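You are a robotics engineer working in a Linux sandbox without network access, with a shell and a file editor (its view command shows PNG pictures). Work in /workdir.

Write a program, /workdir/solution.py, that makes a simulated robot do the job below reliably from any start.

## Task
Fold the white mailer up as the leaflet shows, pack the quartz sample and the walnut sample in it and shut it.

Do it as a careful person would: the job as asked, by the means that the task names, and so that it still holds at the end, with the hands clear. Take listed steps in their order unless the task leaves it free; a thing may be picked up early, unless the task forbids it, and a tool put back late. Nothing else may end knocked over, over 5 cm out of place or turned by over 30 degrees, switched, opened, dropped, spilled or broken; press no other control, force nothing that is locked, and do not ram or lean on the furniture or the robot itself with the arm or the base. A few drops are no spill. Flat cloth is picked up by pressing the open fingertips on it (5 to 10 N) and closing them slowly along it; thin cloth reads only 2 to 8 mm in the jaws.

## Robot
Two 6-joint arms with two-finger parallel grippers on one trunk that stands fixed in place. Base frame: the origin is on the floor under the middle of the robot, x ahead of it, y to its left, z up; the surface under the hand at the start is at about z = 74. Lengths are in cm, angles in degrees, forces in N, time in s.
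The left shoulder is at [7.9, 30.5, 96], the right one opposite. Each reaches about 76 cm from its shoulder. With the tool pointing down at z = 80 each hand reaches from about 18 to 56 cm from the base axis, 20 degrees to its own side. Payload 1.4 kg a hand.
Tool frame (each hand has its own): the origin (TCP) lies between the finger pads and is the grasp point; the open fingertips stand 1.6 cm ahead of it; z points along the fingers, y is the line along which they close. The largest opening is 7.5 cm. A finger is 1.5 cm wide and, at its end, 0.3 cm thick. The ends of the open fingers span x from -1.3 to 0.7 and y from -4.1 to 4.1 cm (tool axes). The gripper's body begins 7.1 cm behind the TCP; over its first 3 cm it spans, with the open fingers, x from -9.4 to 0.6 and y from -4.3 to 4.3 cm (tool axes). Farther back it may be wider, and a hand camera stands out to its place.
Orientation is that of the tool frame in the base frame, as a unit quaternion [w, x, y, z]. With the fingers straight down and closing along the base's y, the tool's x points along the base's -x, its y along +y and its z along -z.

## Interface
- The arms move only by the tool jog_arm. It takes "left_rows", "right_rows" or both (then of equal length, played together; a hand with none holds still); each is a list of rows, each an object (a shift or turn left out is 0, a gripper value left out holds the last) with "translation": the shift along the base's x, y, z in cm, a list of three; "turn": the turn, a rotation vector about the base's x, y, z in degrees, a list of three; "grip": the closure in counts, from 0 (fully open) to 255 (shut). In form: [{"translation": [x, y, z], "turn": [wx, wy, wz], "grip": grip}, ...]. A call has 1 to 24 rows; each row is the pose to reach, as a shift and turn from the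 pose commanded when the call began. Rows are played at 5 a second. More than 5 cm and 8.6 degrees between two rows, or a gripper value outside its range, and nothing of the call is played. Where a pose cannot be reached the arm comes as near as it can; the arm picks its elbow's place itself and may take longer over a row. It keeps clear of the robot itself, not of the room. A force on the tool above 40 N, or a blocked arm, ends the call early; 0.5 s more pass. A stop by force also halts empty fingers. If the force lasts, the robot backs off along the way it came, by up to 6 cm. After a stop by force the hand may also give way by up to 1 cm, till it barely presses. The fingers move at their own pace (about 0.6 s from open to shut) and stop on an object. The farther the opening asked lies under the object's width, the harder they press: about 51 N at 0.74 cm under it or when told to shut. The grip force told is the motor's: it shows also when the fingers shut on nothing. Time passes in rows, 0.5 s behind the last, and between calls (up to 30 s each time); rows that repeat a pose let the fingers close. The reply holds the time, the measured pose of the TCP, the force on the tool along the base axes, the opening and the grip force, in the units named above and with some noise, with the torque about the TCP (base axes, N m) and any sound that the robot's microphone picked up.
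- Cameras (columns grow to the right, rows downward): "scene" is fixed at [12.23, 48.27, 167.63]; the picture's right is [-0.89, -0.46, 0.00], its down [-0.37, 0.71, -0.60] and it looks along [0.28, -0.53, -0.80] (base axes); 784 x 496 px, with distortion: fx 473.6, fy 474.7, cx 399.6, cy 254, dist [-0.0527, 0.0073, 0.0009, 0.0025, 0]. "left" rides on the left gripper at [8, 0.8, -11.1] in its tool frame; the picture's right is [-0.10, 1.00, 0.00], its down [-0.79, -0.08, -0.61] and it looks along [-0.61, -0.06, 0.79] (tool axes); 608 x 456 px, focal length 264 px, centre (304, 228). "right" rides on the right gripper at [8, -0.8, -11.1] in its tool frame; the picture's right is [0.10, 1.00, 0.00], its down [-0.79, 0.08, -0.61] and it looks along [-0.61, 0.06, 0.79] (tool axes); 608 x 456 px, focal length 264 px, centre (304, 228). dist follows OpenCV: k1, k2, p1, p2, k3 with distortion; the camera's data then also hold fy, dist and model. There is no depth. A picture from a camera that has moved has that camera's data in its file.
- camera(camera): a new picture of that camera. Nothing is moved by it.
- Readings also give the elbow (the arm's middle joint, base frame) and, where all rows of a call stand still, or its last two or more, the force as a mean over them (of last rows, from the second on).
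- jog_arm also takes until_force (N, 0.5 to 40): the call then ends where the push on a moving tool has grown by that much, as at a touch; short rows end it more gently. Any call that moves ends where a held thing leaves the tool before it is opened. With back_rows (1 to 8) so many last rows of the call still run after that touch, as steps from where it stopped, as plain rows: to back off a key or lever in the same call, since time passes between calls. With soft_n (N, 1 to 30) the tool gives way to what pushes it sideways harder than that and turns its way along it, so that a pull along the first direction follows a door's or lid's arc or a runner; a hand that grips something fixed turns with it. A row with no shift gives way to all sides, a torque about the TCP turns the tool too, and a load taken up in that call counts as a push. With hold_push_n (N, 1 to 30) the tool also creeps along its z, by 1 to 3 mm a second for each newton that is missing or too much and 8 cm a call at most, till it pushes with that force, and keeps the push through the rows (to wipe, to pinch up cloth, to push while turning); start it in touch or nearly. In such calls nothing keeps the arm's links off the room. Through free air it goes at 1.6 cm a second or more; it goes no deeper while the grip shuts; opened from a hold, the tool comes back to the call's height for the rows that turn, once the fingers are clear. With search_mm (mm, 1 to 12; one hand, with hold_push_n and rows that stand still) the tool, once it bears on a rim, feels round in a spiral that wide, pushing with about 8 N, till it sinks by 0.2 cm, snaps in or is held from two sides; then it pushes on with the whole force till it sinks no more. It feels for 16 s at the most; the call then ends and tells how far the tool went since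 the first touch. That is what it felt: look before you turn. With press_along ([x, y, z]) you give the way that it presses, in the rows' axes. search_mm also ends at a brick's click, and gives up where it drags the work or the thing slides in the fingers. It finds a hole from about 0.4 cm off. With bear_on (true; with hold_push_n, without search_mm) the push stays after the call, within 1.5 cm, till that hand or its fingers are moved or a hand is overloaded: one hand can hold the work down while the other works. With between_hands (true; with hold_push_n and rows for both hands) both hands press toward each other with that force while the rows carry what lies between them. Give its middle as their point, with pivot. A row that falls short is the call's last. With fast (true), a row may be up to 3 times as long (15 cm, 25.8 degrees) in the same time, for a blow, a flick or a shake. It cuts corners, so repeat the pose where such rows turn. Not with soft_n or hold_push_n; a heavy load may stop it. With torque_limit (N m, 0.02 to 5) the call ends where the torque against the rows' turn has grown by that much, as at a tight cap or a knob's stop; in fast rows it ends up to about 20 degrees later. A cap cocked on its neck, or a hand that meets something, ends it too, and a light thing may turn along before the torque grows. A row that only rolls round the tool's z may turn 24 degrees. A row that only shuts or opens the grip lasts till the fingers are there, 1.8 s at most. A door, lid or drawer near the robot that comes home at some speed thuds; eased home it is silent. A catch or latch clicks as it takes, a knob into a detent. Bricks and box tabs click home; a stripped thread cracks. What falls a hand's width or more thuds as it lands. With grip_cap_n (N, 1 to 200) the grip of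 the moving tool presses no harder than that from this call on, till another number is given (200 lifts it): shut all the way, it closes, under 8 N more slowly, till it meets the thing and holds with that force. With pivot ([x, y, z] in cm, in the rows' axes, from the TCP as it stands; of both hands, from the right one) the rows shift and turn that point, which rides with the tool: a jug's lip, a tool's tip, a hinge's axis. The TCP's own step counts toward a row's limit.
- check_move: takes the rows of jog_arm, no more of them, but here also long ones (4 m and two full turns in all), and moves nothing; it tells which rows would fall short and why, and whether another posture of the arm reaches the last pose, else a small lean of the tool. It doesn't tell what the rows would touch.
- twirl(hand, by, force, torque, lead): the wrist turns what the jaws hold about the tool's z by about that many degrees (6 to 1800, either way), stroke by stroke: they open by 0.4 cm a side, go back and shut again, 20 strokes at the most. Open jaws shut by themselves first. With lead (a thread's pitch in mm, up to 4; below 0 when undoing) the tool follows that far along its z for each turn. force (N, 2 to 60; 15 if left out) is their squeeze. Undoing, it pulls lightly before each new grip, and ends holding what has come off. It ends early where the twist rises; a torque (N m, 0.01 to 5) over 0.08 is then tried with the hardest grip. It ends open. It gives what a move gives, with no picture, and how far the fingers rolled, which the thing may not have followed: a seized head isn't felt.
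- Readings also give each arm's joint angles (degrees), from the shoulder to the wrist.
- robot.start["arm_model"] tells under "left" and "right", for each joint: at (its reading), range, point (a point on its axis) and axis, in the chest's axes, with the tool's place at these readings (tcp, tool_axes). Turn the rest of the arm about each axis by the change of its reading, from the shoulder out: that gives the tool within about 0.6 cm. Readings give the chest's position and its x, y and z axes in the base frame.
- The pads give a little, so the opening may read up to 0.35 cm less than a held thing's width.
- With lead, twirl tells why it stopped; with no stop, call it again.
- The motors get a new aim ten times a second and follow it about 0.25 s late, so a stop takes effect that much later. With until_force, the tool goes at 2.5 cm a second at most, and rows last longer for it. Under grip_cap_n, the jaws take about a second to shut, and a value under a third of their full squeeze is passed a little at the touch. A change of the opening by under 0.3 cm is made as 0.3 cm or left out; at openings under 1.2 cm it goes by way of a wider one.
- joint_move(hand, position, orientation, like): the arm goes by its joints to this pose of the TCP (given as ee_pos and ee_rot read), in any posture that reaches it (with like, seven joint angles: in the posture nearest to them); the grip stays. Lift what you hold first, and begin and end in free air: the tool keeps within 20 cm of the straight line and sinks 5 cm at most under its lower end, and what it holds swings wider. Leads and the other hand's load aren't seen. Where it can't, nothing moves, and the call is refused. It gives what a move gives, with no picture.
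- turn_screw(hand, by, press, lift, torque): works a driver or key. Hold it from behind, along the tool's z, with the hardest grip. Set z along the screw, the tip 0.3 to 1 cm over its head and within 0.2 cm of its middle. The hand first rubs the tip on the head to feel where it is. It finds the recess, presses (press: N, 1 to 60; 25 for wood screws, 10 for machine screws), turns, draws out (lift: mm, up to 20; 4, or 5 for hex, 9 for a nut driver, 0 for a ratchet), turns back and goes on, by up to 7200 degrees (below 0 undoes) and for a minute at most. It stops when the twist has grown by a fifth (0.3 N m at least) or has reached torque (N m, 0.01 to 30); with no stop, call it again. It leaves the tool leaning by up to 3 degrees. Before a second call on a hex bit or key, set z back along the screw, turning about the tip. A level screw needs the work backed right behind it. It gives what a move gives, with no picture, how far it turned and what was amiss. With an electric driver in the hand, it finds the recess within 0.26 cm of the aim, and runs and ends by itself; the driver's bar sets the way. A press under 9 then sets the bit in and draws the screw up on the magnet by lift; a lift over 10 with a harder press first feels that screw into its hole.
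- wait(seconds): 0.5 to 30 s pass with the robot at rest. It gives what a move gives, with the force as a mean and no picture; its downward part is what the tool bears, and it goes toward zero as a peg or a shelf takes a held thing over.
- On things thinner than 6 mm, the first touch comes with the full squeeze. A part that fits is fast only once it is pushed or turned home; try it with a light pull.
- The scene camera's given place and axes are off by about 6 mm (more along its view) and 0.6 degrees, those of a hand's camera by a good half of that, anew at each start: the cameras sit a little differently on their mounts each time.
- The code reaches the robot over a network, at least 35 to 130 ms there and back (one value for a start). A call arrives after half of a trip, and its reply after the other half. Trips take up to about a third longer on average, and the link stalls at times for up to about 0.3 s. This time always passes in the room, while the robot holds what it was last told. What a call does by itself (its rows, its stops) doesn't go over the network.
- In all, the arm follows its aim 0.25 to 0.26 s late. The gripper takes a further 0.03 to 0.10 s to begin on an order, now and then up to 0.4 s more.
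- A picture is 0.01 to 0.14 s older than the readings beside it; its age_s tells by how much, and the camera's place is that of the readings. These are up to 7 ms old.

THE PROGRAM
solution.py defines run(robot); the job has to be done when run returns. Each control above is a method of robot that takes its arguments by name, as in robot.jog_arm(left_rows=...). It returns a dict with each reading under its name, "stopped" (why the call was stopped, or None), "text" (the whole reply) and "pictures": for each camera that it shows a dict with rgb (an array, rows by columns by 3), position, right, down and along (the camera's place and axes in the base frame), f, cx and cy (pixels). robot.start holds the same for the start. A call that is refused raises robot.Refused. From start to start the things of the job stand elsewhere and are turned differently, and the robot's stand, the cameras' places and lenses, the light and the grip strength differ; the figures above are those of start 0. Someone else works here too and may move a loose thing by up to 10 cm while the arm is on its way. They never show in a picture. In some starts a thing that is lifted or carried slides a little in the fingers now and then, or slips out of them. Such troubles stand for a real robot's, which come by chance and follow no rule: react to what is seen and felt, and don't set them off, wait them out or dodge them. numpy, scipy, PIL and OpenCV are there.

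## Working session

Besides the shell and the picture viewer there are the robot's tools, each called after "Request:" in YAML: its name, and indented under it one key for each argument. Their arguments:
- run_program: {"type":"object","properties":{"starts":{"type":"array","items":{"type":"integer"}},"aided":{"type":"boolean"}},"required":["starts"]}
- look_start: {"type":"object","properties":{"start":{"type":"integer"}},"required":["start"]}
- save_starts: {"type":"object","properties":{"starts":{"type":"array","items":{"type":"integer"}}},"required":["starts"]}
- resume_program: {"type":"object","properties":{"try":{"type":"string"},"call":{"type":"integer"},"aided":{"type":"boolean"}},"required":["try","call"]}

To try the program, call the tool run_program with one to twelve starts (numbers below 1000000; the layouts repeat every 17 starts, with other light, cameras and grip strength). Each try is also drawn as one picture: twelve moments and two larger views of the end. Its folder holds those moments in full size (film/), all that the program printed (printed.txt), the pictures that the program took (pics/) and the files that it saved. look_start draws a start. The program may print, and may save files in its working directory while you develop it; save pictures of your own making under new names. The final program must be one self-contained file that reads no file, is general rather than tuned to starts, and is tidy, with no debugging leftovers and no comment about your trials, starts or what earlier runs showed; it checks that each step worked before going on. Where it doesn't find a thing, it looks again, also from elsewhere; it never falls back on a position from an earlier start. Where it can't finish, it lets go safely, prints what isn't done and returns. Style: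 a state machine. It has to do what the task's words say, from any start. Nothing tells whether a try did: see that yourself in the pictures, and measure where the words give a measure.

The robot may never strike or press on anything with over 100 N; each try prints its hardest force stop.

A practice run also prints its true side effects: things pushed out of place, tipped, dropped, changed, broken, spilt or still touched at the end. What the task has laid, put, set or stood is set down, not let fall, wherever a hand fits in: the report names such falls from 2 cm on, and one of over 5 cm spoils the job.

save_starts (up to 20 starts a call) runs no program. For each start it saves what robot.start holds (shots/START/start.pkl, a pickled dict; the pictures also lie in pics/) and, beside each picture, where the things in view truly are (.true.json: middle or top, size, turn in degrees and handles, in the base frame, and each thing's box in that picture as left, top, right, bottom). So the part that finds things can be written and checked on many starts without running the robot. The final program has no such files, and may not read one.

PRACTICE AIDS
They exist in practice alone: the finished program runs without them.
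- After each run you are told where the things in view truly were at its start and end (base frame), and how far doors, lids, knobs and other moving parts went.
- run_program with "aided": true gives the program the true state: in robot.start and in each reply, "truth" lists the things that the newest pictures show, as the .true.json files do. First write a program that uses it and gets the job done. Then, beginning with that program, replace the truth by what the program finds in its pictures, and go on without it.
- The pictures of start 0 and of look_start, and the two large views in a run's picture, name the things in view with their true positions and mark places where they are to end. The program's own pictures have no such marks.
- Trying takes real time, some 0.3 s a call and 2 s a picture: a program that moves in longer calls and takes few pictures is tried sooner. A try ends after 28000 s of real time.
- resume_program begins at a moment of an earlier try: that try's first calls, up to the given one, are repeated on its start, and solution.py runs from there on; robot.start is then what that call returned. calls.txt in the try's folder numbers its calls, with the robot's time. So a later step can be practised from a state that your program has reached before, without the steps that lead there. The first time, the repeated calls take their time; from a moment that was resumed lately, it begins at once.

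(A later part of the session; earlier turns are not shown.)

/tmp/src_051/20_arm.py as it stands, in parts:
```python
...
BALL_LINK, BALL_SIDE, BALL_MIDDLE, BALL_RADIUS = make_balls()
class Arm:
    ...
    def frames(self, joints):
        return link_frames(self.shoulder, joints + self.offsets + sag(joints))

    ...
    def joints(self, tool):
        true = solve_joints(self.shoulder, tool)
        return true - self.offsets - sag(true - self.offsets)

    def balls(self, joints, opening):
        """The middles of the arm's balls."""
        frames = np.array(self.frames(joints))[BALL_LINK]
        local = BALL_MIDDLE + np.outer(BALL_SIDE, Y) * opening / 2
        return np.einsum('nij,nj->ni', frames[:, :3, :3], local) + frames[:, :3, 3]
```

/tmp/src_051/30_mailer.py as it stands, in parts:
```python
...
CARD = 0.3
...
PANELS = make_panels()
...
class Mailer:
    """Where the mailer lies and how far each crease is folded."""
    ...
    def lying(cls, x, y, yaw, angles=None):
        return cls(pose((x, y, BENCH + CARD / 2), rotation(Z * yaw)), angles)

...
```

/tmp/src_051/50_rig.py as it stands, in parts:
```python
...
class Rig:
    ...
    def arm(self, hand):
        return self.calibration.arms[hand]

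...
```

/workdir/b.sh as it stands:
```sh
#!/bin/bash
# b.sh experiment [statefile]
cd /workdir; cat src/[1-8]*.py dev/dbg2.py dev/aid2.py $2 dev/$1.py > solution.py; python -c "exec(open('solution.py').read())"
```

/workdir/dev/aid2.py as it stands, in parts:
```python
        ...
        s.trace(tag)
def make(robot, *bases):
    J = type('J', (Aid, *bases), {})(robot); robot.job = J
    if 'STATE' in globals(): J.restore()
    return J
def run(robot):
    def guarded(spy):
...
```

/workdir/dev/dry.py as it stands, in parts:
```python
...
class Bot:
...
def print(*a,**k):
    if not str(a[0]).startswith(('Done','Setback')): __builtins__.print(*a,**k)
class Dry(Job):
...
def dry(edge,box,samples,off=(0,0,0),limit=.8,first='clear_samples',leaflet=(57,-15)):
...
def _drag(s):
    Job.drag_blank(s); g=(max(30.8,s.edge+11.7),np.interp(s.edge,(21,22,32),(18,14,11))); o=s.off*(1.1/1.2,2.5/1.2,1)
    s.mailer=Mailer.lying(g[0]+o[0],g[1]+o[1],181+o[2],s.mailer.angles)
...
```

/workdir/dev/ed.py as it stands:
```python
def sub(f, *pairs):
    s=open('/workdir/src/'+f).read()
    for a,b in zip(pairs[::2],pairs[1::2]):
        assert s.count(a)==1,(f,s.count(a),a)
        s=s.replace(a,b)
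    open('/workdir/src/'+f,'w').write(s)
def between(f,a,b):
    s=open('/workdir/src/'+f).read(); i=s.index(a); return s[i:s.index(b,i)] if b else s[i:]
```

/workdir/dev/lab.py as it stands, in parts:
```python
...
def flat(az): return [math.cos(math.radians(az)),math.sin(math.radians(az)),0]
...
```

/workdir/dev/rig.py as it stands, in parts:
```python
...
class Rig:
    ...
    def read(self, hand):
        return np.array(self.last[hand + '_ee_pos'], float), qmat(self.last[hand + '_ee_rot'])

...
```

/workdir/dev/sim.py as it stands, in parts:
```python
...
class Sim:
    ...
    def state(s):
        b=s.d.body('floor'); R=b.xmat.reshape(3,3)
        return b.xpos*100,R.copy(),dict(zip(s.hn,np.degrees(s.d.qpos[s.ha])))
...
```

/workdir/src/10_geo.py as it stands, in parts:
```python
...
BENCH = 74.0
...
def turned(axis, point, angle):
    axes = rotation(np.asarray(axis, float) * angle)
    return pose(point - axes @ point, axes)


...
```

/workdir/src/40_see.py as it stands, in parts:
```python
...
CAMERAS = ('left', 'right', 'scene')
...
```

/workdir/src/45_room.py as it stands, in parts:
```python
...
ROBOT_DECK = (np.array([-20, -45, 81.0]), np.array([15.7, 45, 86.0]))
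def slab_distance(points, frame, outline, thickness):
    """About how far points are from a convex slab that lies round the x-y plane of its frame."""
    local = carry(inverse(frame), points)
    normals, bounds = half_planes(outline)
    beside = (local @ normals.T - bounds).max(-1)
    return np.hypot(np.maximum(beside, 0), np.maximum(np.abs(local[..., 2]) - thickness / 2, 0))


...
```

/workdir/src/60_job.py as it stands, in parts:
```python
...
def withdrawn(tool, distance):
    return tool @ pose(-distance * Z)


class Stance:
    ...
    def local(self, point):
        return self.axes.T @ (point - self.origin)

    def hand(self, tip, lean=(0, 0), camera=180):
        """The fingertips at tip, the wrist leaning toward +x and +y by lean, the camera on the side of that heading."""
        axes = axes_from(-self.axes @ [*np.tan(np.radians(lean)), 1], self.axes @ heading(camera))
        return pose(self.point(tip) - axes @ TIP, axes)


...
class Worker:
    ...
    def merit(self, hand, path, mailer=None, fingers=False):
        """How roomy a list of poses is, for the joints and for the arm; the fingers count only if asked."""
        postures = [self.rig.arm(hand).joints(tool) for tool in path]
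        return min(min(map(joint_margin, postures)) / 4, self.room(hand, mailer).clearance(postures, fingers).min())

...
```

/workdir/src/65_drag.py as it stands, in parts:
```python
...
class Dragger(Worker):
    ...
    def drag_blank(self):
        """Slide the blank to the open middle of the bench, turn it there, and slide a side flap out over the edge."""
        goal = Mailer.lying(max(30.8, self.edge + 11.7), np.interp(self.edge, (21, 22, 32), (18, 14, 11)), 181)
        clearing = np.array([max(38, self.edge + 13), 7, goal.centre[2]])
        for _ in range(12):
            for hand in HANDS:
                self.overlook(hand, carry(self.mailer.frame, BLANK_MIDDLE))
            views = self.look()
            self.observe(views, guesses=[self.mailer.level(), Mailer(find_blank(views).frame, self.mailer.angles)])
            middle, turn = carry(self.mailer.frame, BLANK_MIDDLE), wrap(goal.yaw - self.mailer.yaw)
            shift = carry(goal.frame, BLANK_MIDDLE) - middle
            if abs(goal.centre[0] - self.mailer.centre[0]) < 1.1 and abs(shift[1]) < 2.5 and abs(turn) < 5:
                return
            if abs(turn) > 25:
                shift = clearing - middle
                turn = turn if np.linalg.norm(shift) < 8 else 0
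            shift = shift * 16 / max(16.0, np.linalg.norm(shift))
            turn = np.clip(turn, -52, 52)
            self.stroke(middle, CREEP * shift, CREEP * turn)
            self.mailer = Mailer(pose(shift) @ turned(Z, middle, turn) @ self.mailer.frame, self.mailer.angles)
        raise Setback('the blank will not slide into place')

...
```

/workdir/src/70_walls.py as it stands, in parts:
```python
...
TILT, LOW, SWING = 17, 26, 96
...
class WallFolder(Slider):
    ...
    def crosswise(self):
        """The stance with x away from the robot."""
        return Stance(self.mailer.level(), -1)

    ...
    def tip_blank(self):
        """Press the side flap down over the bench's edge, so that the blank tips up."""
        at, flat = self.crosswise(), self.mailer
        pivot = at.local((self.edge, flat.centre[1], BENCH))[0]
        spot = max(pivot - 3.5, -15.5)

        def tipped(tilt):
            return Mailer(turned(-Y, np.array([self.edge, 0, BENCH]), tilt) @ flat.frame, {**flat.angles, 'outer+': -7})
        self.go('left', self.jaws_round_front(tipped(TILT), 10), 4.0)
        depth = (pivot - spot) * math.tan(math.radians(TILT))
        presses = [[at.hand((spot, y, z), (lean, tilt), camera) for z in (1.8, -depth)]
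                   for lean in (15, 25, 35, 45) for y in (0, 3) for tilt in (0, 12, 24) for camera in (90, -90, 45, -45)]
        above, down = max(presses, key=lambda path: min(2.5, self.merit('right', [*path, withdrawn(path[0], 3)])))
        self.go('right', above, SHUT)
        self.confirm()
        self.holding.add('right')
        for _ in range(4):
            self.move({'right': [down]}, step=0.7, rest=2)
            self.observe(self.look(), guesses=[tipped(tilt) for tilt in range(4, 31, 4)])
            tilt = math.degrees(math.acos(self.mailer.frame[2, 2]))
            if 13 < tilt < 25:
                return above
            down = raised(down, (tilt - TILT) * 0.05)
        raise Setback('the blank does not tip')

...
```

```bash
cd /workdir; cat > /tmp/t1.py <<'E'
exec(open('/workdir/dev/dry.py').read())
bot=Bot(); J=Dry(bot); bot.job=J
for edge,cx,cy in ((18.4,30.1,18),(18.4,31.2,18),(18.4,29.2,18),(23.4,35.1,13.6)):
    J.edge=edge; flat=J.mailer=Mailer.lying(cx,cy,181); at=J.crosswise(); arm=J.rig.arm('right')
    pivot=at.local((edge,cy,BENCH))[0]; spot=max(pivot-3.5,-15.5); depth=(pivot-spot)*math.tan(math.radians(17))
    tip=Mailer(turned(-Y,np.array([edge,0,BENCH]),20)@flat.frame,{'outer+':-7})
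    res=[]
    for lean,y,tilt,cam in itertools.product((0,8,15,25,35),(0,3),(0,12,24,36),(90,135,180,-135,45)):
        P=[at.hand((spot,y,z),(lean,tilt),cam) for z in (1.8,-depth-.5)]
        q=[arm.joints(t) for t in P]; B=np.array([arm.balls(j,0) for j in q])
        deck=(np.linalg.norm(np.maximum(np.maximum(ROBOT_DECK[0]-B,B-ROBOT_DECK[1]),0),axis=-1)-BALL_RADIUS).min()
        far=(BALL_LINK<6)|(BALL_MIDDLE[:,2]<-2)
        bl=min((slab_distance(B[1],f,PANELS[n].outline,CARD)-BALL_RADIUS)[far].min() for n,f in tip.frames().items())
        jm=min(map(joint_margin,q))
        res.append((round(min(deck,bl,jm/4),1),round(deck,1),round(bl,1),round(jm),lean,y,tilt,cam))
    print(edge,cx,'spot x',round(cx+spot,1)); [print('   ',tuple(map(float,r))) for r in sorted(res,reverse=True)[:8]]
E
python /tmp/t1.py
```

```text
18.4 30.1 spot x 14.9
    (0.4, 0.4, 0.5, 23.0, 35.0, 3.0, 12.0, 90.0)
    (0.2, 0.2, 0.3, 46.0, 35.0, 3.0, 24.0, 90.0)
    (0.2, 0.2, 0.3, 39.0, 35.0, 0.0, 24.0, 90.0)
    (-0.1, -0.1, -0.0, 45.0, 35.0, 3.0, 36.0, 90.0)
    (-0.2, -0.1, -0.2, 26.0, 15.0, 3.0, 0.0, 180.0)
    (-0.2, -0.1, -0.2, 17.0, 15.0, 0.0, 0.0, 180.0)
    (-0.2, -0.2, -0.0, 45.0, 35.0, 0.0, 36.0, 90.0)
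    (-0.5, -0.5, -0.4, 47.0, 15.0, 3.0, 12.0, 180.0)
18.4 31.2 spot x 15.7
    (0.4, 1.2, 0.4, 21.0, 35.0, 3.0, 12.0, 90.0)
    (0.3, 1.0, 0.3, 44.0, 35.0, 3.0, 24.0, 90.0)
    (0.3, 1.0, 0.3, 36.0, 35.0, 0.0, 24.0, 90.0)
    (-0.1, 0.7, -0.1, 45.0, 35.0, 3.0, 36.0, 90.0)
    (-0.1, 0.6, -0.1, 45.0, 35.0, 0.0, 36.0, 90.0)
    (-0.2, 0.2, -0.2, 25.0, 15.0, 3.0, 0.0, 180.0)
    (-0.2, 0.2, -0.2, 15.0, 15.0, 0.0, 0.0, 180.0)
    (-0.4, -0.4, 1.2, 33.0, 25.0, 3.0, 12.0, 90.0)
18.4 29.2 spot x 14.9
    (0.4, 0.4, 0.4, 23.0, 35.0, 3.0, 12.0, 90.0)
    (0.2, 0.2, 0.3, 46.0, 35.0, 3.0, 24.0, 90.0)
    (0.2, 0.2, 0.3, 38.0, 35.0, 0.0, 24.0, 90.0)
    (-0.1, -0.1, -0.0, 45.0, 35.0, 3.0, 36.0, 90.0)
    (-0.2, -0.1, -0.2, 26.0, 15.0, 3.0, 0.0, 180.0)
    (-0.2, -0.1, -0.2, 17.0, 15.0, 0.0, 0.0, 180.0)
    (-0.2, -0.2, -0.0, 45.0, 35.0, 0.0, 36.0, 90.0)
    (-0.5, -0.5, -0.4, 47.0, 15.0, 3.0, 12.0, 180.0)
23.4 35.1 spot x 19.9
    (1.8, 2.3, 1.8, 44.0, 15.0, 3.0, 12.0, 90.0)
    (1.8, 2.2, 1.8, 39.0, 15.0, 0.0, 12.0, 90.0)
    (1.8, 2.2, 1.8, 23.0, 15.0, 3.0, 0.0, 90.0)
    (1.8, 2.2, 1.8, 14.0, 15.0, 0.0, 0.0, 90.0)
    (1.7, 2.1, 1.7, 60.0, 15.0, 0.0, 24.0, 90.0)
    (1.6, 2.2, 1.6, 63.0, 15.0, 3.0, 24.0, 90.0)
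    (1.4, 2.0, 1.4, 60.0, 15.0, 0.0, 36.0, 90.0)
    (1.2, 3.8, 1.2, 34.0, 25.0, 3.0, 12.0, 90.0)
```

```bash
cd /workdir; python - <<'E'
exec(open('dev/ed.py').read())
sub('70_walls.py',
"        spot = max(pivot - 3.5, -15.5)\n","        spot = max(pivot - min(3.5, self.edge - 15.3), -15.5)\n",
"""                   for lean in (15, 25, 35, 45) for y in (0, 3) for tilt in (0, 12, 24) for camera in (90, -90, 45, -45)]
        above, down = max(presses, key=lambda path: min(2.5, self.merit('right', [*path, withdrawn(path[0], 3)])))
""","""                   for lean in (15, 25, 30, 35) for y in (0, 3) for tilt in (0, 12, 24) for camera in (90, 45)]
        above, down = max(presses, key=lambda path: self.merit('right', [*path, withdrawn(path[0], 3)], tipped(TILT + 3)))
""")
sub('65_drag.py',"max(30.8, self.edge + 11.7)","self.edge + 11.7")
E
sed -i 's/max(30.8,s.edge+11.7)/s.edge+11.7/' dev/dry.py
cp runs/052_start10/state103.txt /tmp/s.txt; echo "FROM='take_front'; UNTIL='fold_ears'; MAXSB=2" >> /tmp/s.txt; ./b.sh c18 /tmp/s.txt; grep -n "^103\|^ *103" runs/052_start10/calls.txt
```

```text
103:103 213.6 s camera
```

Request:
resume_program:
  try: "052_start10"
  call: 103
  aided: true

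```text
start 10: the program ran to its end; ended at 214 s after 3 calls; force stops 0; side effects: none; picture: runs/053_start10/film.png
truly, at the start (base frame, cm): white mailer middle [31.3, -10.9, 74.1], turned -129.0 degrees; quartz sample middle [33.0, 28.2, 74.9], turned 170.0 degrees; white mailer inside top [31.7, -11.1, 74.3], turned -129.0 degrees; walnut sample middle [26.2, -50.2, 74.9], turned -145.0 degrees; white mailer right lid wing middle [37.9, -30.5, 74.1], turned to 0.0 degrees (shut 90.0, open 0.0); white mailer right back ear middle [30.5, -25.7, 74.1], turned to 0.0 degrees (shut 90.0, open 0.0); white mailer lid middle [44.9, -21.9, 74.1], turned to -0.0 degrees (shut 90.0, open 0.0); white mailer back wall middle [38.2, -16.5, 74.1], turned to -0.0 degrees (shut 90.0, open 0.0); white mailer right outer wall middle [23.1, -21.0, 74.1], turned to -0.0 degrees (shut 90.0, open 0.0); white mailer right wall top middle [20.9, -23.7, 74.1], turned to 0.0 degrees (shut 90.0, open 0.0); white mailer right inner wall middle [18.8, -26.3, 74.1], turned to 0.0 degrees (shut 90.0, open 0.0); white mailer tuck flap middle [51.3, -27.1, 74.1], turned to -0.0 degrees (shut 90.0, open 0.0); white mailer right front ear middle [17.0, -14.7, 74.1], turned to -0.0 degrees (shut 90.0, open 0.0); white mailer left lid wing middle [51.9, -13.4, 74.1], turned to 0.0 degrees (shut 90.0, open 0.0); white mailer left back ear middle [45.6, -7.1, 74.1], turned to 0.0 degrees (shut 90.0, open 0.0); white mailer front wall middle [24.5, -5.3, 74.1], turned to 0.0 degrees (shut 90.0, open 0.0)
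truly, at the end (base frame, cm): white mailer middle [31.5, 17.6, 74.2], turned -179.0 degrees; quartz sample middle [44.9, 50.1, 74.9], turned 179.0 degrees; white mailer inside top [31.5, 17.2, 74.3], turned -179.0 degrees; walnut sample middle [26.2, -50.2, 74.9], turned -145.0 degrees; white mailer front wall middle [31.3, 26.3, 74.2], turned to -0.0 degrees (shut 90.0, open 0.0); white mailer lid middle [31.9, 0.1, 74.2], turned to 0.0 degrees (shut 90.0, open 0.0); white mailer right front ear middle [19.3, 25.9, 74.2], turned to 0.1 degrees (shut 90.0, open 0.0); white mailer left front ear middle [43.3, 26.5, 74.2], turned to 0.0 degrees (shut 90.0, open 0.0); white mailer back wall middle [31.7, 8.8, 74.2], turned to -0.0 degrees (shut 90.0, open 0.0); white mailer right outer wall middle [18.5, 17.3, 74.2], turned to 0.0 degrees (shut 90.0, open 0.0); white mailer left outer wall middle [44.5, 17.9, 74.2], turned to 0.0 degrees (shut 90.0, open 0.0); white mailer tuck flap middle [32.1, -8.1, 74.2], turned to 0.1 degrees (shut 90.0, open 0.0); white mailer right lid wing middle [20.9, -0.2, 74.2], turned to 0.1 degrees (shut 90.0, open 0.0); white mailer left lid wing middle [43.0, 0.4, 74.2], turned to 0.1 degrees (shut 90.0, open 0.0); white mailer right wall top middle [15.0, 17.2, 74.2], turned to -0.0 degrees (shut 90.0, open 0.0); white mailer left wall top middle [48.0, 18.0, 74.2], turned to 0.3 degrees (shut 90.0, open 0.0)
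truly, parts that move: white mailer right lid wing turns from 90 (shut) to 0 (open) degrees: 0 at the start, 0 to 0.1 on the way, 0.1 at the end; white mailer right back ear turns from 90 (shut) to 0 (open) degrees: 0 at the start, 0 to 0.1 on the way, 0.1 at the end; white mailer lid turns from 90 (shut) to 0 (open) degrees: -0 at the start, -0 to -0 on the way, 0 at the end; white mailer back wall turns from 90 (shut) to 0 (open) degrees: -0 at the start, -0 to -0 on the way, -0 at the end; white mailer right outer wall turns from 90 (shut) to 0 (open) degrees: -0 at the start, -0 to -0 on the way, 0 at the end; white mailer right wall top turns from 90 (shut) to 0 (open) degrees: 0 at the start, 0 to 0 on the way, -0 at the end; white mailer right inner wall turns from 90 (shut) to 0 (open) degrees: 0 at the start, 0 to 0 on the way, 0 at the end; white mailer tuck flap turns from 90 (shut) to 0 (open) degrees: -0 at the start, -0 to 0.1 on the way, 0.1 at the end
```

```bash
cd /workdir; cut -c1-190 $(ls -d runs/* | tail -1)/out.txt
```

```text
FAIL KeyError('left') ['make:2115', '__init__:961', '__init__:812']
```

```bash
cd /workdir; python - <<'E'
s=open('dev/aid2.py').read()
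s=s.replace("def make(robot, *bases):\n","def make(robot, *bases):\n    P = robot.start.setdefault('pictures', {})\n    for c in CAMERAS:\n        if c not in P: P[c] = robot.camera(camera=c)['pictures'][c]\n")
open('dev/aid2.py','w').write(s)
E
./b.sh c18 /tmp/s.txt
```

```text
(no output)
```

Request:
resume_program:
  try: "052_start10"
  call: 103
  aided: true

```text
start 10: the program ran to its end; ended at 392 s after 84 calls; force stops 0; side effects: none; picture: runs/054_start10/film.png
truly, at the start (base frame, cm): white mailer middle [31.3, -10.9, 74.1], turned -129.0 degrees; quartz sample middle [33.0, 28.2, 74.9], turned 170.0 degrees; white mailer inside top [31.7, -11.1, 74.3], turned -129.0 degrees; walnut sample middle [26.2, -50.2, 74.9], turned -145.0 degrees; white mailer right lid wing middle [37.9, -30.5, 74.1], turned to 0.0 degrees (shut 90.0, open 0.0); white mailer right back ear middle [30.5, -25.7, 74.1], turned to 0.0 degrees (shut 90.0, open 0.0); white mailer lid middle [44.9, -21.9, 74.1], turned to -0.0 degrees (shut 90.0, open 0.0); white mailer back wall middle [38.2, -16.5, 74.1], turned to -0.0 degrees (shut 90.0, open 0.0); white mailer right outer wall middle [23.1, -21.0, 74.1], turned to -0.0 degrees (shut 90.0, open 0.0); white mailer right wall top middle [20.9, -23.7, 74.1], turned to 0.0 degrees (shut 90.0, open 0.0); white mailer right inner wall middle [18.8, -26.3, 74.1], turned to 0.0 degrees (shut 90.0, open 0.0); white mailer tuck flap middle [51.3, -27.1, 74.1], turned to -0.0 degrees (shut 90.0, open 0.0); white mailer right front ear middle [17.0, -14.7, 74.1], turned to -0.0 degrees (shut 90.0, open 0.0); white mailer left lid wing middle [51.9, -13.4, 74.1], turned to 0.0 degrees (shut 90.0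, open 0.0); white mailer left back ear middle [45.6, -7.1, 74.1], turned to 0.0 degrees (shut 90.0, open 0.0); white mailer front wall middle [24.5, -5.3, 74.1], turned to 0.0 degrees (shut 90.0, open 0.0)
truly, at the end (base frame, cm): white mailer middle [41.1, 10.9, 74.1], turned -179.0 degrees; white mailer inside top [41.1, 10.5, 74.3], turned -179.0 degrees; walnut sample middle [26.2, -50.2, 74.9], turned -145.0 degrees; white mailer tuck flap middle [41.2, 3.2, 94.1], turned to 0.1 degrees (shut 90.0, open 0.0); white mailer lid middle [41.2, 4.0, 85.9], turned to 0.2 degrees (shut 90.0, open 0.0); white mailer right lid wing middle [30.2, 3.9, 85.9], turned to 1.3 degrees (shut 90.0, open 0.0); white mailer left lid wing middle [52.2, 4.3, 85.9], turned to 0.1 degrees (shut 90.0, open 0.0); white mailer front wall middle [41.0, 16.7, 77.3], turned to 86.7 degrees (shut 90.0, open 0.0); white mailer back wall middle [41.2, 4.9, 77.3], turned to 84.0 degrees (shut 90.0, open 0.0); white mailer left front ear middle [52.9, 17.4, 77.1], turned to -10.9 degrees (shut 90.0, open 0.0); white mailer right front ear middle [29.0, 16.9, 77.1], turned to -10.9 degrees (shut 90.0, open 0.0); white mailer right back ear middle [29.2, 4.4, 77.1], turned to -7.1 degrees (shut 90.0, open 0.0); white mailer left back ear middle [53.2, 4.9, 77.1], turned to -7.1 degrees (shut 90.0, open 0.0); white mailer left outer wall middle [54.1, 11.1, 74.2], turned to 0.0 degrees (shut 90.0, open 0.0); white mailer right outer wall middle [28.1, 10.6, 74.2], turned to 0.0 degrees (shut 90.0, open 0.0); white mailer left wall top middle [57.6, 11.2, 74.2], turned to 0.2 degrees (shut 90.0, open 0.0)
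truly, parts that move: white mailer right lid wing turns from 90 (shut) to 0 (open) degrees: 0 at the start, 0 to 1.7 on the way, 1.3 at the end; white mailer right back ear turns from 90 (shut) to 0 (open) degrees: 0 at the start, -20.2 to 1.7 on the way, -7.1 at the end; white mailer lid turns from 90 (shut) to 0 (open) degrees: -0 at the start, -0.1 to 0.5 on the way, 0.2 at the end; white mailer back wall turns from 90 (shut) to 0 (open) degrees: -0 at the start, -1.1 to 145.1 on the way, 84 at the end; white mailer right outer wall turns from 90 (shut) to 0 (open) degrees: -0 at the start, -8.5 to 1.7 on the way, 0 at the end; white mailer right wall top turns from 90 (shut) to 0 (open) degrees: 0 at the start, 0 to 0 on the way, -0 at the end; white mailer right inner wall turns from 90 (shut) to 0 (open) degrees: 0 at the start, 0 to 0 on the way, 0 at the end; white mailer tuck flap turns from 90 (shut) to 0 (open) degrees: -0 at the start, -0 to 0.1 on the way, 0.1 at the end
```

```bash
cd /workdir; cut -c1-190 $(ls -d runs/* | tail -1)/out.txt
```

```text
[2 t=0] *take_front: [31.5, 17.6, 74.2] y-179.0 t0 
SAVE 2
      seen [31.4 17.6 74.2] y-178.6 t0  (0.80 of 278)
[7 t=221] seen: [31.5, 17.6, 74.2] y-179.0 t0 
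      seen [31 17.8 76.5] y-178.4 t9 o+=-7 (0.72 of 215)
[11 t=224] seen: [31.2, 17.6, 76.5] y-179.0 t8 o+=-8
      seen [30.6 17.8 78.2] y-178.4 t17 o+=-8 (0.75 of 209)
[15 t=227] seen: [30.8, 17.6, 78.2] y-179.0 t16 o+=-8
[17 t=233] pinched: [31.0, 17.5, 77.3] y-179.0 t13 front=19 o+=-6 | l s[0.4 0.3 -0.7] F[-1 -2 1] o0.22 | r s[0.4 0.1 -0.7] F[-1 -2 4] o0.0
      seen [31.8 17.5 74.9] y-179.7 t6 front=13 back=5 (0.80 of 390)
[23 t=238] seen: [31.8, 17.4, 74.6] y-180.0 t4 front=19 back=4
[23 t=238] *start_back: [31.8, 17.4, 74.6] y-180.0 t4 front=19 back=4
SAVE 23
      seen [40.9 11.7 74.8] y-178.2 t5 front=13 back=5 (0.87 of 399)
[28 t=245] seen: [41.0, 11.5, 74.5] y-178.0 t4 front=19 back=3
* [28] misfit [-0.1 0.2] -0 {'front': -6} share 0.87
[31 t=254] pinned: [41.0, 11.5, 74.5] y-178.0 t4 front=19 back=4 | l s[0.4 0.2 -0.7] F[-2 0 2] o0.22 | r s[0.1 -0.5 -1.2] F[-2 -1 7] o0.0
[33 t=266] swung 96: [41.2, 5.9, 79.8] y-178.0 t89 front=11 | l s[0.1 -0.7 -0.4] F[-1 3 5] o0.22 | r s[0.1 -0.5 -1.2] F[-2 -3 7] o0.0
      seen [40.8 11.3 74.4] y-178.7 t4 front=18 back=43 (0.81 of 277)
[39 t=274] seen: [40.9, 11.1, 74.5] y-179.0 t4 front=19 back=42
[39 t=274] *raise_back: [40.9, 11.1, 74.5] y-179.0 t4 front=19 back=42
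SAVE 39
[44 t=296] held: [41.1, 11.4, 74.1] y-178.0 t0 front=25 back=145 be+=-20 be-=-20 | l s[-0 -0.1 -0.3] F[0 4 3] o0.22 | r s[0.2 0.1 -1] F[-0 -6 8] o0.0
      seen [41.1 11.1 74.3] y-178.5 t3 front=16 (0.82 of 264)
[50 t=307] seen: [41.0, 11.2, 74.1] y-178.0 t0 front=25 back=83 be+=-7 be-=-7
* [50] misfit [0.1 -0.1] -0 {'front': -9} share 0.82
[50 t=307] *start_front: [41.0, 11.2, 74.1] y-178.0 t0 front=25 back=83 be+=-7 be-=-7
SAVE 50
      seen [41 10.8 74.2] y-178.7 t0 front=60 back=81 (0.87 of 379)
[62 t=344] seen: [41.0, 10.7, 74.1] y-179.0 t0 front=60 back=81 be+=-7 be-=-7
[62 t=344] *raise_front: [41.0, 10.7, 74.1] y-179.0 t0 front=60 back=81 be+=-7 be-=-7
SAVE 62
      seen [40.9 10.8 74.2] y-178.4 t0 front=60 back=82 (0.85 of 139)
[67 t=355] seen: [41.0, 10.7, 74.1] y-179.0 t0 front=60 back=81 be+=-7 be-=-7
[70 t=360] upright: [41.0, 10.7, 74.1] y-179.0 t0 front=98 back=81 be+=-7 be-=-7 | l s[0 0.1 -0.5] F[-0 1 8] o0.22 | r s[0.1 0.2 0] F[-2 -2 2] o0.0
[74 t=376] held: [41.1, 10.8, 74.1] y-179.0 t0 front=148 fe+=-26 fe-=-26 back=85 be+=-7 be-=-7 | l s[0.2 -0.4 -0.8] F[0 8 13] o4.96 | r s[-0.1 0.5 0.3] F[1 -4 1] o0.0
      seen [41 11.1 74.2] y-178.9 t0 back=84 (0.76 of 508)
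[81 t=389] seen: [41.1, 10.9, 74.1] y-179.0 t0 fe+=-11 fe-=-11 back=84 be+=-7 be-=-7
[81 t=389] *fold_ears: [41.1, 10.9, 74.1] y-179.0 t0 fe+=-11 fe-=-11 back=84 be+=-7 be-=-7
SAVE 81
FAIL RuntimeError('until') ['run:2038', 't:2140']
```

```bash
cd /workdir; cat > r.sh <<'E'
#!/bin/bash
# r.sh RUN n FROM [extra python] : builds the dev job to resume at the state before program call n+1
cd /workdir; python dev/mkstate.py $1 $2 && echo "FROM='$3'; $4" >> /tmp/state.txt && cat /tmp/hook.py >> /tmp/state.txt; ./b.sh c18 /tmp/state.txt
E
chmod +x r.sh; : > /tmp/hook.py; ./r.sh 054 81 fold_ears "MAXSB=2"; cat src/75_sides.py src/62_samples.py
```

```text
054_start10 call 184
WORKER = {1: 'right', -1: 'left'}
HOLD_X, EAR_R = -2.8, 4.3
ROLL_X, ROLL_LEAN = 20.5, 28


def side_creases(side):
    return tuple(name + SIDES[side] for name in ('outer', 'rim', 'inner'))


class SideFolder(Slider):
    """Makes the side walls while the front wall faces the robot: one hand holds that wall, the other folds."""

    def face_front(self, y):
        self.slide_box(Mailer.lying(max(37.0, self.edge + 7), y, -90))

    def hold(self, side):
        """Hold the box down by its front wall, leaning away from one side; the hand's pose for a lift of that side."""
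        hand, place = WORKER[-side], self.mailer
        grip = self.pinch_wall(hand, self.wall_grasp(side, HOLD_X, -35, 180))
        self.held_at, self.held_place = carry(grip(place, 88), TIP), place

        def holder(tilt):
            tilted = place.moved(turned(-side * Y, -side * FLOOR_X * X, tilt))
            return raised(grip(tilted, 88), -depth * max(0.0, 1 - tilt / 3))
        depth = self.bear_down(hand, grip(place, 88), 15)
        self.holder = holder

    def held_box(self, hand):
        """The box where the hand that holds it has taken it."""
        shift = carry(self.rig.tool(hand), TIP) - self.held_at
        return Mailer(moved(self.held_place.frame, shift * (1, 1, 0)), self.mailer.angles)

    def unhold(self, side):
        hand = WORKER[-side]
        self.move({hand: [moved(self.rig.target[hand], -self.rig.strain(hand))]}, step=0.5)
        self.let_go(hand)

    def fold_ear(self, side, wall):
        """Push an ear round from the side, the back one from under the lid's wing."""
        at, hand, way = Stance(self.mailer, side), WORKER[side], PANELS[wall].outward[1]
        lean, height, swing, end = {'back': (58, 2.6, (-8, -42), 146), 'front': (45, 3.3, (-10, 8), 138)}[wall]
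        crease_y = FLOOR_Y + behind(self.mailer.angles[wall], height, 0)[0]

        def push(angle):
            (c, s), gap = cos_sin(angle), np.interp(angle, (0, 150), (0.7, -0.3))
            back = at.axes @ heading(np.interp(angle, (20, 150), swing))
            back = back * cos_sin(lean)[1] + Z * cos_sin(lean)[0]
            axes = axes_from(-back, -Z if wall == 'front' else np.cross(back, Z) * side)
            tip = (EAR_X + EAR_R * c + gap * s, way * (crease_y - EAR_R * s + gap * c), height)
            return pose(at.point(tip) - axes @ TIP, axes)
        name = f'{wall} ear{SIDES[side]}'
        start = self.mailer.angles[name] - 30
        self.go(hand, push(start), SHUT)
        self.move({hand: [push(angle) for angle in np.linspace(start, end, 34)]})
        self.rig.wait(6)
        self.trace('held')
        self.move({hand: [push(angle) for angle in np.linspace(end, 70, 10)] + [withdrawn(push(70), 3)]})
        self.mailer = self.mailer.folded({name: 85})

    def fold_ears(self):
        for hand in HANDS:
            self.park(hand)
        for side, tag in SIDES.items():
            for _ in range(4):
                walls = [wall for wall in ('back', 'front') if self.mailer.angles[f'{wall} ear{tag}'] < 72]
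                if not walls:
                    break
                self.face_front(4)
                self.hold(side)
                for wall in walls:
                    self.fold_ear(side, wall)
                self.unhold(side)
                self.survey({'front': (), 'back': (), **{f'{wall} ear{tag}': (0, 45, 65) for wall in walls}})
            else:
                raise Setback('an ear will not stay in')

    def stand_back_wall(self, side):
        """Nudge the back wall upright from behind, so that its ears lie low enough for the rims."""
        at, hand = Stance(self.mailer, side), WORKER[side]

        def push(angle):
            y, z = behind(angle, 5.0, 0.15)
            return at.hand((8.0, FLOOR_Y + y, z), (45, lean), -90) @ pose(-0.6 * X)
        for lean in (12, 8, 4):
            if joint_margin(self.rig.arm(hand).joints(push(60))) > 6:
                break
        self.go(hand, push(60), SHUT)
        self.move({hand: [push(angle) for angle in np.linspace(60, 91, 10)]}, rest=3)
        self.trace('nudged')
        self.move({hand: [push(angle) for angle in np.linspace(91, 65, 8)]})
        self.mailer = self.mailer.folded({'back': 87})

    def roll_side(self, side):
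        """Get under the side flap, raise it and roll its inner wall over the ears."""
        at, hand, mate = Stance(self.mailer, side), WORKER[side], WORKER[-side]

        def contact(outer, bend, gap=0.2):
            frames = Mailer(pose(Z * CARD / 2), {'outer+': outer, 'rim+': bend / 2, 'inner+': bend / 2}).frames()
            return carry(frames['inner+'], (np.interp(bend, (110, 150), (ROLL_X, 21.9)), 0, -gap))

        def jaws(upper, lean, opening):
            """The pose with the upper fingertip at a point."""
            (c, s), (forward, back) = cos_sin(lean), cos_sin(ROLL_LEAN)
            axes = axes_from(at.axes @ (-s * forward, back, -c * forward), at.axes @ (-s * back, -forward, -c * back))
            return pose(at.point(upper + opening / 2 * np.array([c, 0, -s])) - axes @ TIP, axes)

        def straddle(bend):
            """Jaws with one fingertip on the inner wall and one on the outer."""
            upper = contact(90, bend, 0.4)
            x, _, z = np.array([FLOOR_X + CARD / 2, 0, np.interp(bend, (56, 90, 155), (4.9, 4.4, 1.3))]) - upper
            lean = max(0.0, math.degrees(math.atan2(-z, x)))
            push = np.interp(bend, (56, 120, 160), (0.3, 0.7, 0.3))
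            return moved(jaws(upper, lean, math.hypot(x, z)), -push * at.axes[:, 0]), math.hypot(x, z)

        def play(steps, **options):
            self.move({hand: [tool for tool, _ in steps]}, {hand: [width for _, width in steps]}, **options)
        under = np.array([ROLL_X + 0.3, 0, 1.3])
        self.go(hand, jaws(under + 5 * X, 60, 0), SHUT)
        self.move({mate: [self.holder(tilt) for tilt in range(0, 12)]}, rest=1)
        self.move({hand: [jaws(under, 60, 0)]}, step=1)
        self.move({mate: [self.holder(tilt) for tilt in range(11, -1, -1)],
                   hand: [jaws(under + (contact(20, 12) - under) * share, 60, 0) for share in np.linspace(0, 1, 12)]})
        self.trace('lowered')
        at = Stance(self.held_box(mate), side)
        outers = np.linspace(20, 84, 22)
        play([(jaws(contact(outer, outer * 0.62), np.interp(outer, (60, 84), (60, 48)), width), width)
              for outer, width in zip(outers, np.interp(outers, (35, 55), (0, 5.6)))] + [straddle(56)], rest=1)
        self.rig.wait(3)
        self.trace('upright')
        play([straddle(bend) for bend in np.linspace(56, 120, 20)])
        self.trace('bend 120')
        play([straddle(bend) for bend in np.linspace(120, 160, 20)])
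        self.trace('bend 160')
        self.mailer = self.held_box(mate).folded(dict.fromkeys(side_creases(side), 90))

    def lock_side(self, side):
        """Pinch the double wall till its tabs stand over their slots, drag them in, and seat the rim."""
        rig, at, hand = self.rig, Stance(self.mailer, side), WORKER[side]

        def jaws(x, z):
            return at.hand((x, 0, z), (0, -ROLL_LEAN), -90)
        self.move({hand: [jaws(x, 1.25) for x in (8.9, 9.2, 9.5)]}, {hand: [2.0, 1.0, SHUT]}, rest=3)
        self.trace('pinched')
        middle = at.local(carry(rig.tool(hand), TIP))[0]
        rig.heard.clear()
        for _ in range(3):
            self.move({hand: [jaws(middle, 1.3), jaws(middle, 2.0)]}, {hand: 1.6}, rest=1)
            self.move({}, {hand: SHUT}, rest=8, grip_cap_n=16)
            self.trace('light')
            for height in (1.2, 0.8, 0.4):
                self.move({hand: [jaws(middle, height)]}, step=0.4, rest=1)
                self.trace('dragged')
                if rig.heard.count('click') > 1:
                    break
            self.move({hand: [jaws(middle, at.local(carry(rig.tool(hand), TIP))[2])]}, grip_cap_n=200)
            if 'click' in rig.heard:
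                break
        else:
            raise Setback('the tabs do not click home')
        self.locked.add(side)
        self.move({hand: [rig.target[hand], jaws(middle, WALL + 1.6)]}, {hand: 2.5}, step=1.5)
        self.move({hand: [jaws(middle - 0.15, WALL + 1.6)]}, {hand: SHUT}, rest=2)
        self.trace('above')
        self.bear_down(hand, jaws(middle - 0.15, WALL + 0.4), 20)
        rig.wait(2)
        self.trace('seated')
        self.move({hand: [jaws(middle, WALL + 4)]})

    def make_sides(self):
        for side in (-1, 1):
            outer = 'outer' + SIDES[side]
            if side in self.locked and self.mailer.angles[outer] > 80:
                continue
            self.locked.discard(side)
            self.face_front(4)
            self.hold(side)
            if self.mailer.angles[outer] > 80:
                jaws = [Stance(self.mailer, side).hand((9.3, 0, z), (0, -ROLL_LEAN), -90) for z in (WALL + 3, 1.5)]
                self.go(WORKER[side], jaws[0], 4.0)
                self.move({WORKER[side]: jaws}, step=1)
            else:
                if not self.locked:
                    self.stand_back_wall(side)
                self.roll_side(side)
            self.lock_side(side)
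            self.unhold(side)
            self.survey({'front': (), 'back': (), side_creases(side): (55,)})
            if self.mailer.angles[outer] < 80:
                raise Setback('a side wall has sprung open')
            self.mailer = self.mailer.folded(dict.fromkeys(side_creases(side), 90))


class Packer(Explorer, Slider):
    """Moves the samples: first out of the way, later into the box."""

    @staticmethod
    def sample_grasps(frame):
        """Poses of jaws round a sample, the upright ones first."""
        grasps = []
        for lean, flip in itertools.product((0, 10, -10, 20, -20, 30, -30, 45, -45), (1, -1)):
            c, s = cos_sin(lean)
            axes = axes_from(frame[:3, :3] @ (s, 0, -c), flip * frame[:3, 0])
            grasps.append(pose(carry(frame, (0, 0, -0.5)) - axes @ TIP, axes))
        return grasps

    def holds_sample(self, hand):
        return self.rig.jaws[hand] == SHUT and abs(self.rig.opening(hand) - SAMPLE[1]) < 0.5

    def pick_up(self, hand, plan):
        """Take a hand's sample, after a look from just above it; the way on that plan gives for it."""
        for _ in range(4):
            expected = self.samples[hand]
            self.go(hand, raised(plan(hand, expected)[0], 7), OPEN)
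            near = [frame for frame in self.samples_in([self.rig.look(hand)]) if apart(frame, expected)[0] < 13]
            if not near:
                self.note_samples(self.look_round(next(self.lookouts)))
                continue
            self.samples[hand] = near[0]
            way = plan(hand, near[0])
            distance, angle = apart(raised(way[0], 7), self.rig.target[hand])
            if distance < 2.5 and angle < 15:
                break
        else:
            raise Setback('a sample does not stay in sight')
        self.move({hand: [raised(way[0], 3), way[0]]}, step=1.5)
        self.move({}, {hand: SHUT}, rest=3)
        self.trace('taken', [hand])
        if not self.holds_sample(hand):
            raise Setback('the jaws have missed a sample')
        self.holding.add(hand)
        return way

    def set_down(self, hand, way, opening):
        """Carry a sample along a way and let go at its end; if that is blocked, put it back."""
        rig, start = self.rig, self.samples[hand]
        arrived = rig.move({hand: way[1:-1]}, step=2, rest=1) and self.holds_sample(hand)
        arrived = arrived and rig.move({hand: [raised(way[-1], 0.5), raised(way[-1], -0.1)]}, step=1, rest=2)
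        self.trace('down', [hand])
        self.samples[hand] = rig.tool(hand) @ inverse(way[0]) @ start
        self.samples[hand][2, 3] = BENCH + SAMPLE[2] / 2
        if not self.holds_sample(hand):
            raise Setback('a sample has slipped from the jaws')
        if not arrived:
            reached = int(np.argmin([apart(tool, rig.tool(hand))[0] for tool in way]))
            self.samples[hand] = start
            self.move({hand: way[max(reached - 1, 0)::-1]}, step=2, rest=1)
            raise Setback("a sample's way is blocked")
        self.holding.discard(hand)
        self.move({}, {hand: opening}, rest=2)

    def way_aside(self, hand, frame):
        """The best grasp of a sample, and its way to the hand's end of the bench, beside where the wrist will pass."""
        plans, x = [], self.edge + 27 if hand == 'left' and self.edge < 25 else max(self.edge + 9, 30)
        for grasp, yaw in itertools.product(self.sample_grasps(frame), range(-180, 180, 30)):
            if abs(wrap(yaw - yaw_of(frame))) < 100:
                spot = pose((x, OWN_SIDE[hand] * 50, frame[2, 3]), rotation(Z * yaw))
                leave = spot @ inverse(frame) @ grasp
                merit = min(3, self.merit(hand, [raised(grasp, 7), grasp, leave, raised(leave, 7)]))
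                plans.append((merit - apart(grasp, leave)[1] / 100 - abs(spot[1, 0]), grasp, leave))
        _, grasp, leave = max(plans, key=lambda plan: plan[0])
        return [grasp, raised(grasp, 1), raised(leave, 1), leave]

    def clear_samples(self):
        """Move the samples out of the blank's sweep."""
        for hand in HANDS:
            if OWN_SIDE[hand] * self.samples[hand][1, 3] < 44:
                way = self.pick_up(hand, self.way_aside)
                self.set_down(hand, way, OPEN)
                self.move({hand: [raised(way[-1], 7)]})

    def way_in(self, hand, frame):
        """The best grasp of a sample, and its way: low round the lid's wing, over the side wall and down."""
        box, out, plans = self.mailer.level().frame, -OWN_SIDE[hand], []
        level, over = CARD / 2 + SAMPLE[2] * (len(self.packed) + 0.5), WALL + SAMPLE[2] / 2 + 1.3
        for grasp, yaw, wide in itertools.product(self.sample_grasps(frame), (0, 180), (20, 23)):
            stops = [(out * wide, 12, 2), (out * wide, 1, 2), (out * 17, -1, 2), (out * 17, -1, over),
                     (0, -1, over), (0, -0.3, over - 1), (0, -0.3, level)]
            way = [grasp, raised(grasp, 1)] + [box @ pose(stop, rotation(Z * yaw)) @ inverse(frame) @ grasp for stop in stops]
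            turn = apart(grasp, way[-1])[1]
            if turn < 150:
                merit = min(1.0, self.merit(hand, [raised(grasp, 7), *way[1:], between(way[2], way[3], 0.6)]))
                plans.append((merit - turn / 500 - wide / 30, way))
        self.trace(f'plan {max(p[0] for p in plans):.2f}', ())
        return max(plans, key=lambda plan: plan[0])[1]

    def has_fallen_in(self, hand):
        """Brush a sample that has slipped near the box off the side wall, and feel whether it then lies inside."""
        def above(x):
            frames = [self.mailer.level().frame @ pose((x, -1, WALL + 1), rotation(Z * yaw)) for yaw in (0, 180)]
            return [grasp for frame in frames for grasp in self.sample_grasps(frame)]
        if apart(self.samples[hand], self.mailer.frame)[0] > 16:
            return False
        out = -OWN_SIDE[hand]
        sweep = max(zip(above(out * 16), above(out * 4)), key=lambda path: min(1.0, self.merit(hand, path)))
        self.go(hand, sweep[0], 3.0)
        self.move({hand: [sweep[1]]}, step=1)
        self.survey()
        self.go(hand, max(above(0), key=lambda tool: min(1.0, self.merit(hand, [tool, raised(tool, -5)]))), 3.0)
        start, height = self.rig.target[hand], self.feel_down(hand)
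        self.move({hand: [start]}, step=1.5)
        self.trace(f'felt {height:.1f}')
        return height > CARD + SAMPLE[2] * (len(self.packed) + 0.4)

    def pack_samples(self):
        for hand in HANDS:
            if hand in self.packed:
                continue
            self.slide_box(Mailer.lying(max(41, self.edge + 14.5), -3 * OWN_SIDE[hand], -90 + 38 * OWN_SIDE[hand]))
            if not self.has_fallen_in(hand):
                self.park(other(hand))
                way = self.pick_up(hand, self.way_in)
                self.set_down(hand, way, SAMPLE[1] + 0.7)
                self.move({hand: [raised(way[-1], 1), way[-2], raised(way[-3], 1), raised(way[-4], 1)]}, step=1.5)
            self.packed.append(hand)
            del self.samples[hand]
            self.survey()
```

Request:
resume_program:
  try: "054_start10"
  call: 184
  aided: true

```text
start 10: the program ran to its end; ended at 735 s after 159 calls; force stops 2, the hardest at 42 N; side effects: sample mailer front is still touched; sample mailer left side is still touched; sample mailer left inner is still touched; picture: runs/055_start10/film.png
truly, at the start (base frame, cm): white mailer middle [31.3, -10.9, 74.1], turned -129.0 degrees; quartz sample middle [33.0, 28.2, 74.9], turned 170.0 degrees; white mailer inside top [31.7, -11.1, 74.3], turned -129.0 degrees; walnut sample middle [26.2, -50.2, 74.9], turned -145.0 degrees; white mailer right lid wing middle [37.9, -30.5, 74.1], turned to 0.0 degrees (shut 90.0, open 0.0); white mailer right back ear middle [30.5, -25.7, 74.1], turned to 0.0 degrees (shut 90.0, open 0.0); white mailer lid middle [44.9, -21.9, 74.1], turned to -0.0 degrees (shut 90.0, open 0.0); white mailer back wall middle [38.2, -16.5, 74.1],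 turned to -0.0 degrees (shut 90.0, open 0.0); white mailer right outer wall middle [23.1, -21.0, 74.1], turned to -0.0 degrees (shut 90.0, open 0.0); white mailer right wall top middle [20.9, -23.7, 74.1], turned to 0.0 degrees (shut 90.0, open 0.0); white mailer right inner wall middle [18.8, -26.3, 74.1], turned to 0.0 degrees (shut 90.0, open 0.0); white mailer tuck flap middle [51.3, -27.1, 74.1], turned to -0.0 degrees (shut 90.0, open 0.0); white mailer right front ear middle [17.0, -14.7, 74.1], turned to -0.0 degrees (shut 90.0, open 0.0); white mailer left lid wing middle [51.9, -13.4, 74.1], turned to 0.0 degrees (shut 90.0, open 0.0); white mailer left back ear middle [45.6, -7.1, 74.1], turned to 0.0 degrees (shut 90.0, open 0.0); white mailer front wall middle [24.5, -5.3, 74.1], turned to 0.0 degrees (shut 90.0, open 0.0)
truly, at the end (base frame, cm): white mailer middle [38.5, 4.7, 74.2], turned -90.0 degrees; white mailer left outer wall middle [38.4, 14.5, 77.3], turned to 90.3 degrees (shut 90.0, open 0.0); white mailer left inner wall middle [38.4, 13.9, 77.5], turned to 100.0 degrees (shut 90.0, open 0.0); white mailer left front ear middle [35.1, 14.2, 77.3], turned to 89.8 degrees (shut 90.0, open 0.0); white mailer front wall middle [32.7, 4.6, 77.3], turned to 87.8 degrees (shut 90.0, open 0.0); white mailer left wall top middle [38.4, 14.1, 80.5], turned to 80.4 degrees (shut 90.0, open 0.0); white mailer left back ear middle [41.6, 14.2, 77.2], turned to 89.8 degrees (shut 90.0, open 0.0); white mailer right front ear middle [35.3, -4.8, 77.3], turned to 89.5 degrees (shut 90.0, open 0.0); white mailer right back ear middle [41.8, -4.9, 77.2], turned to 87.6 degrees (shut 90.0, open 0.0); white mailer back wall middle [44.2, 4.7, 77.3], turned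 to 88.1 degrees (shut 90.0, open 0.0); white mailer left lid wing middle [44.4, 15.8, 86.0], turned to 0.4 degrees (shut 90.0, open 0.0); white mailer right outer wall middle [38.6, -8.3, 74.2], turned to 0.8 degrees (shut 90.0, open 0.0); white mailer lid middle [44.5, 4.7, 85.9], turned to -0.2 degrees (shut 90.0, open 0.0); white mailer right lid wing middle [44.6, -6.3, 86.0], turned to 1.2 degrees (shut 90.0, open 0.0); white mailer right wall top middle [38.6, -11.8, 74.2], turned to 0.0 degrees (shut 90.0, open 0.0); white mailer right inner wall middle [38.6, -15.2, 74.3], turned to -0.0 degrees (shut 90.0, open 0.0)
truly, parts that move: white mailer right lid wing turns from 90 (shut) to 0 (open) degrees: 0 at the start, 0 to 1.7 on the way, 1.2 at the end; white mailer right back ear turns from 90 (shut) to 0 (open) degrees: 0 at the start, -20.2 to 149.1 on the way, 87.6 at the end; white mailer lid turns from 90 (shut) to 0 (open) degrees: -0 at the start, -0.2 to 0.5 on the way, -0.2 at the end; white mailer back wall turns from 90 (shut) to 0 (open) degrees: -0 at the start, -1.1 to 145.1 on the way, 88.1 at the end; white mailer right outer wall turns from 90 (shut) to 0 (open) degrees: -0 at the start, -8.5 to 3.3 on the way, 0.8 at the end; white mailer right wall top turns from 90 (shut) to 0 (open) degrees: 0 at the start, 0 to 0.1 on the way, 0 at the end; white mailer right inner wall turns from 90 (shut) to 0 (open) degrees: 0 at the start, 0 to 0 on the way, -0 at the end; white mailer tuck flap turns from 90 (shut) to 0 (open) degrees: -0 at the start, -0 to 0.1 on the way, 0.1 at the end
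Setback while trying to roll and lock the side walls: a move was cut short.
Setback while trying to roll and lock the side walls: a move was cut short.
```

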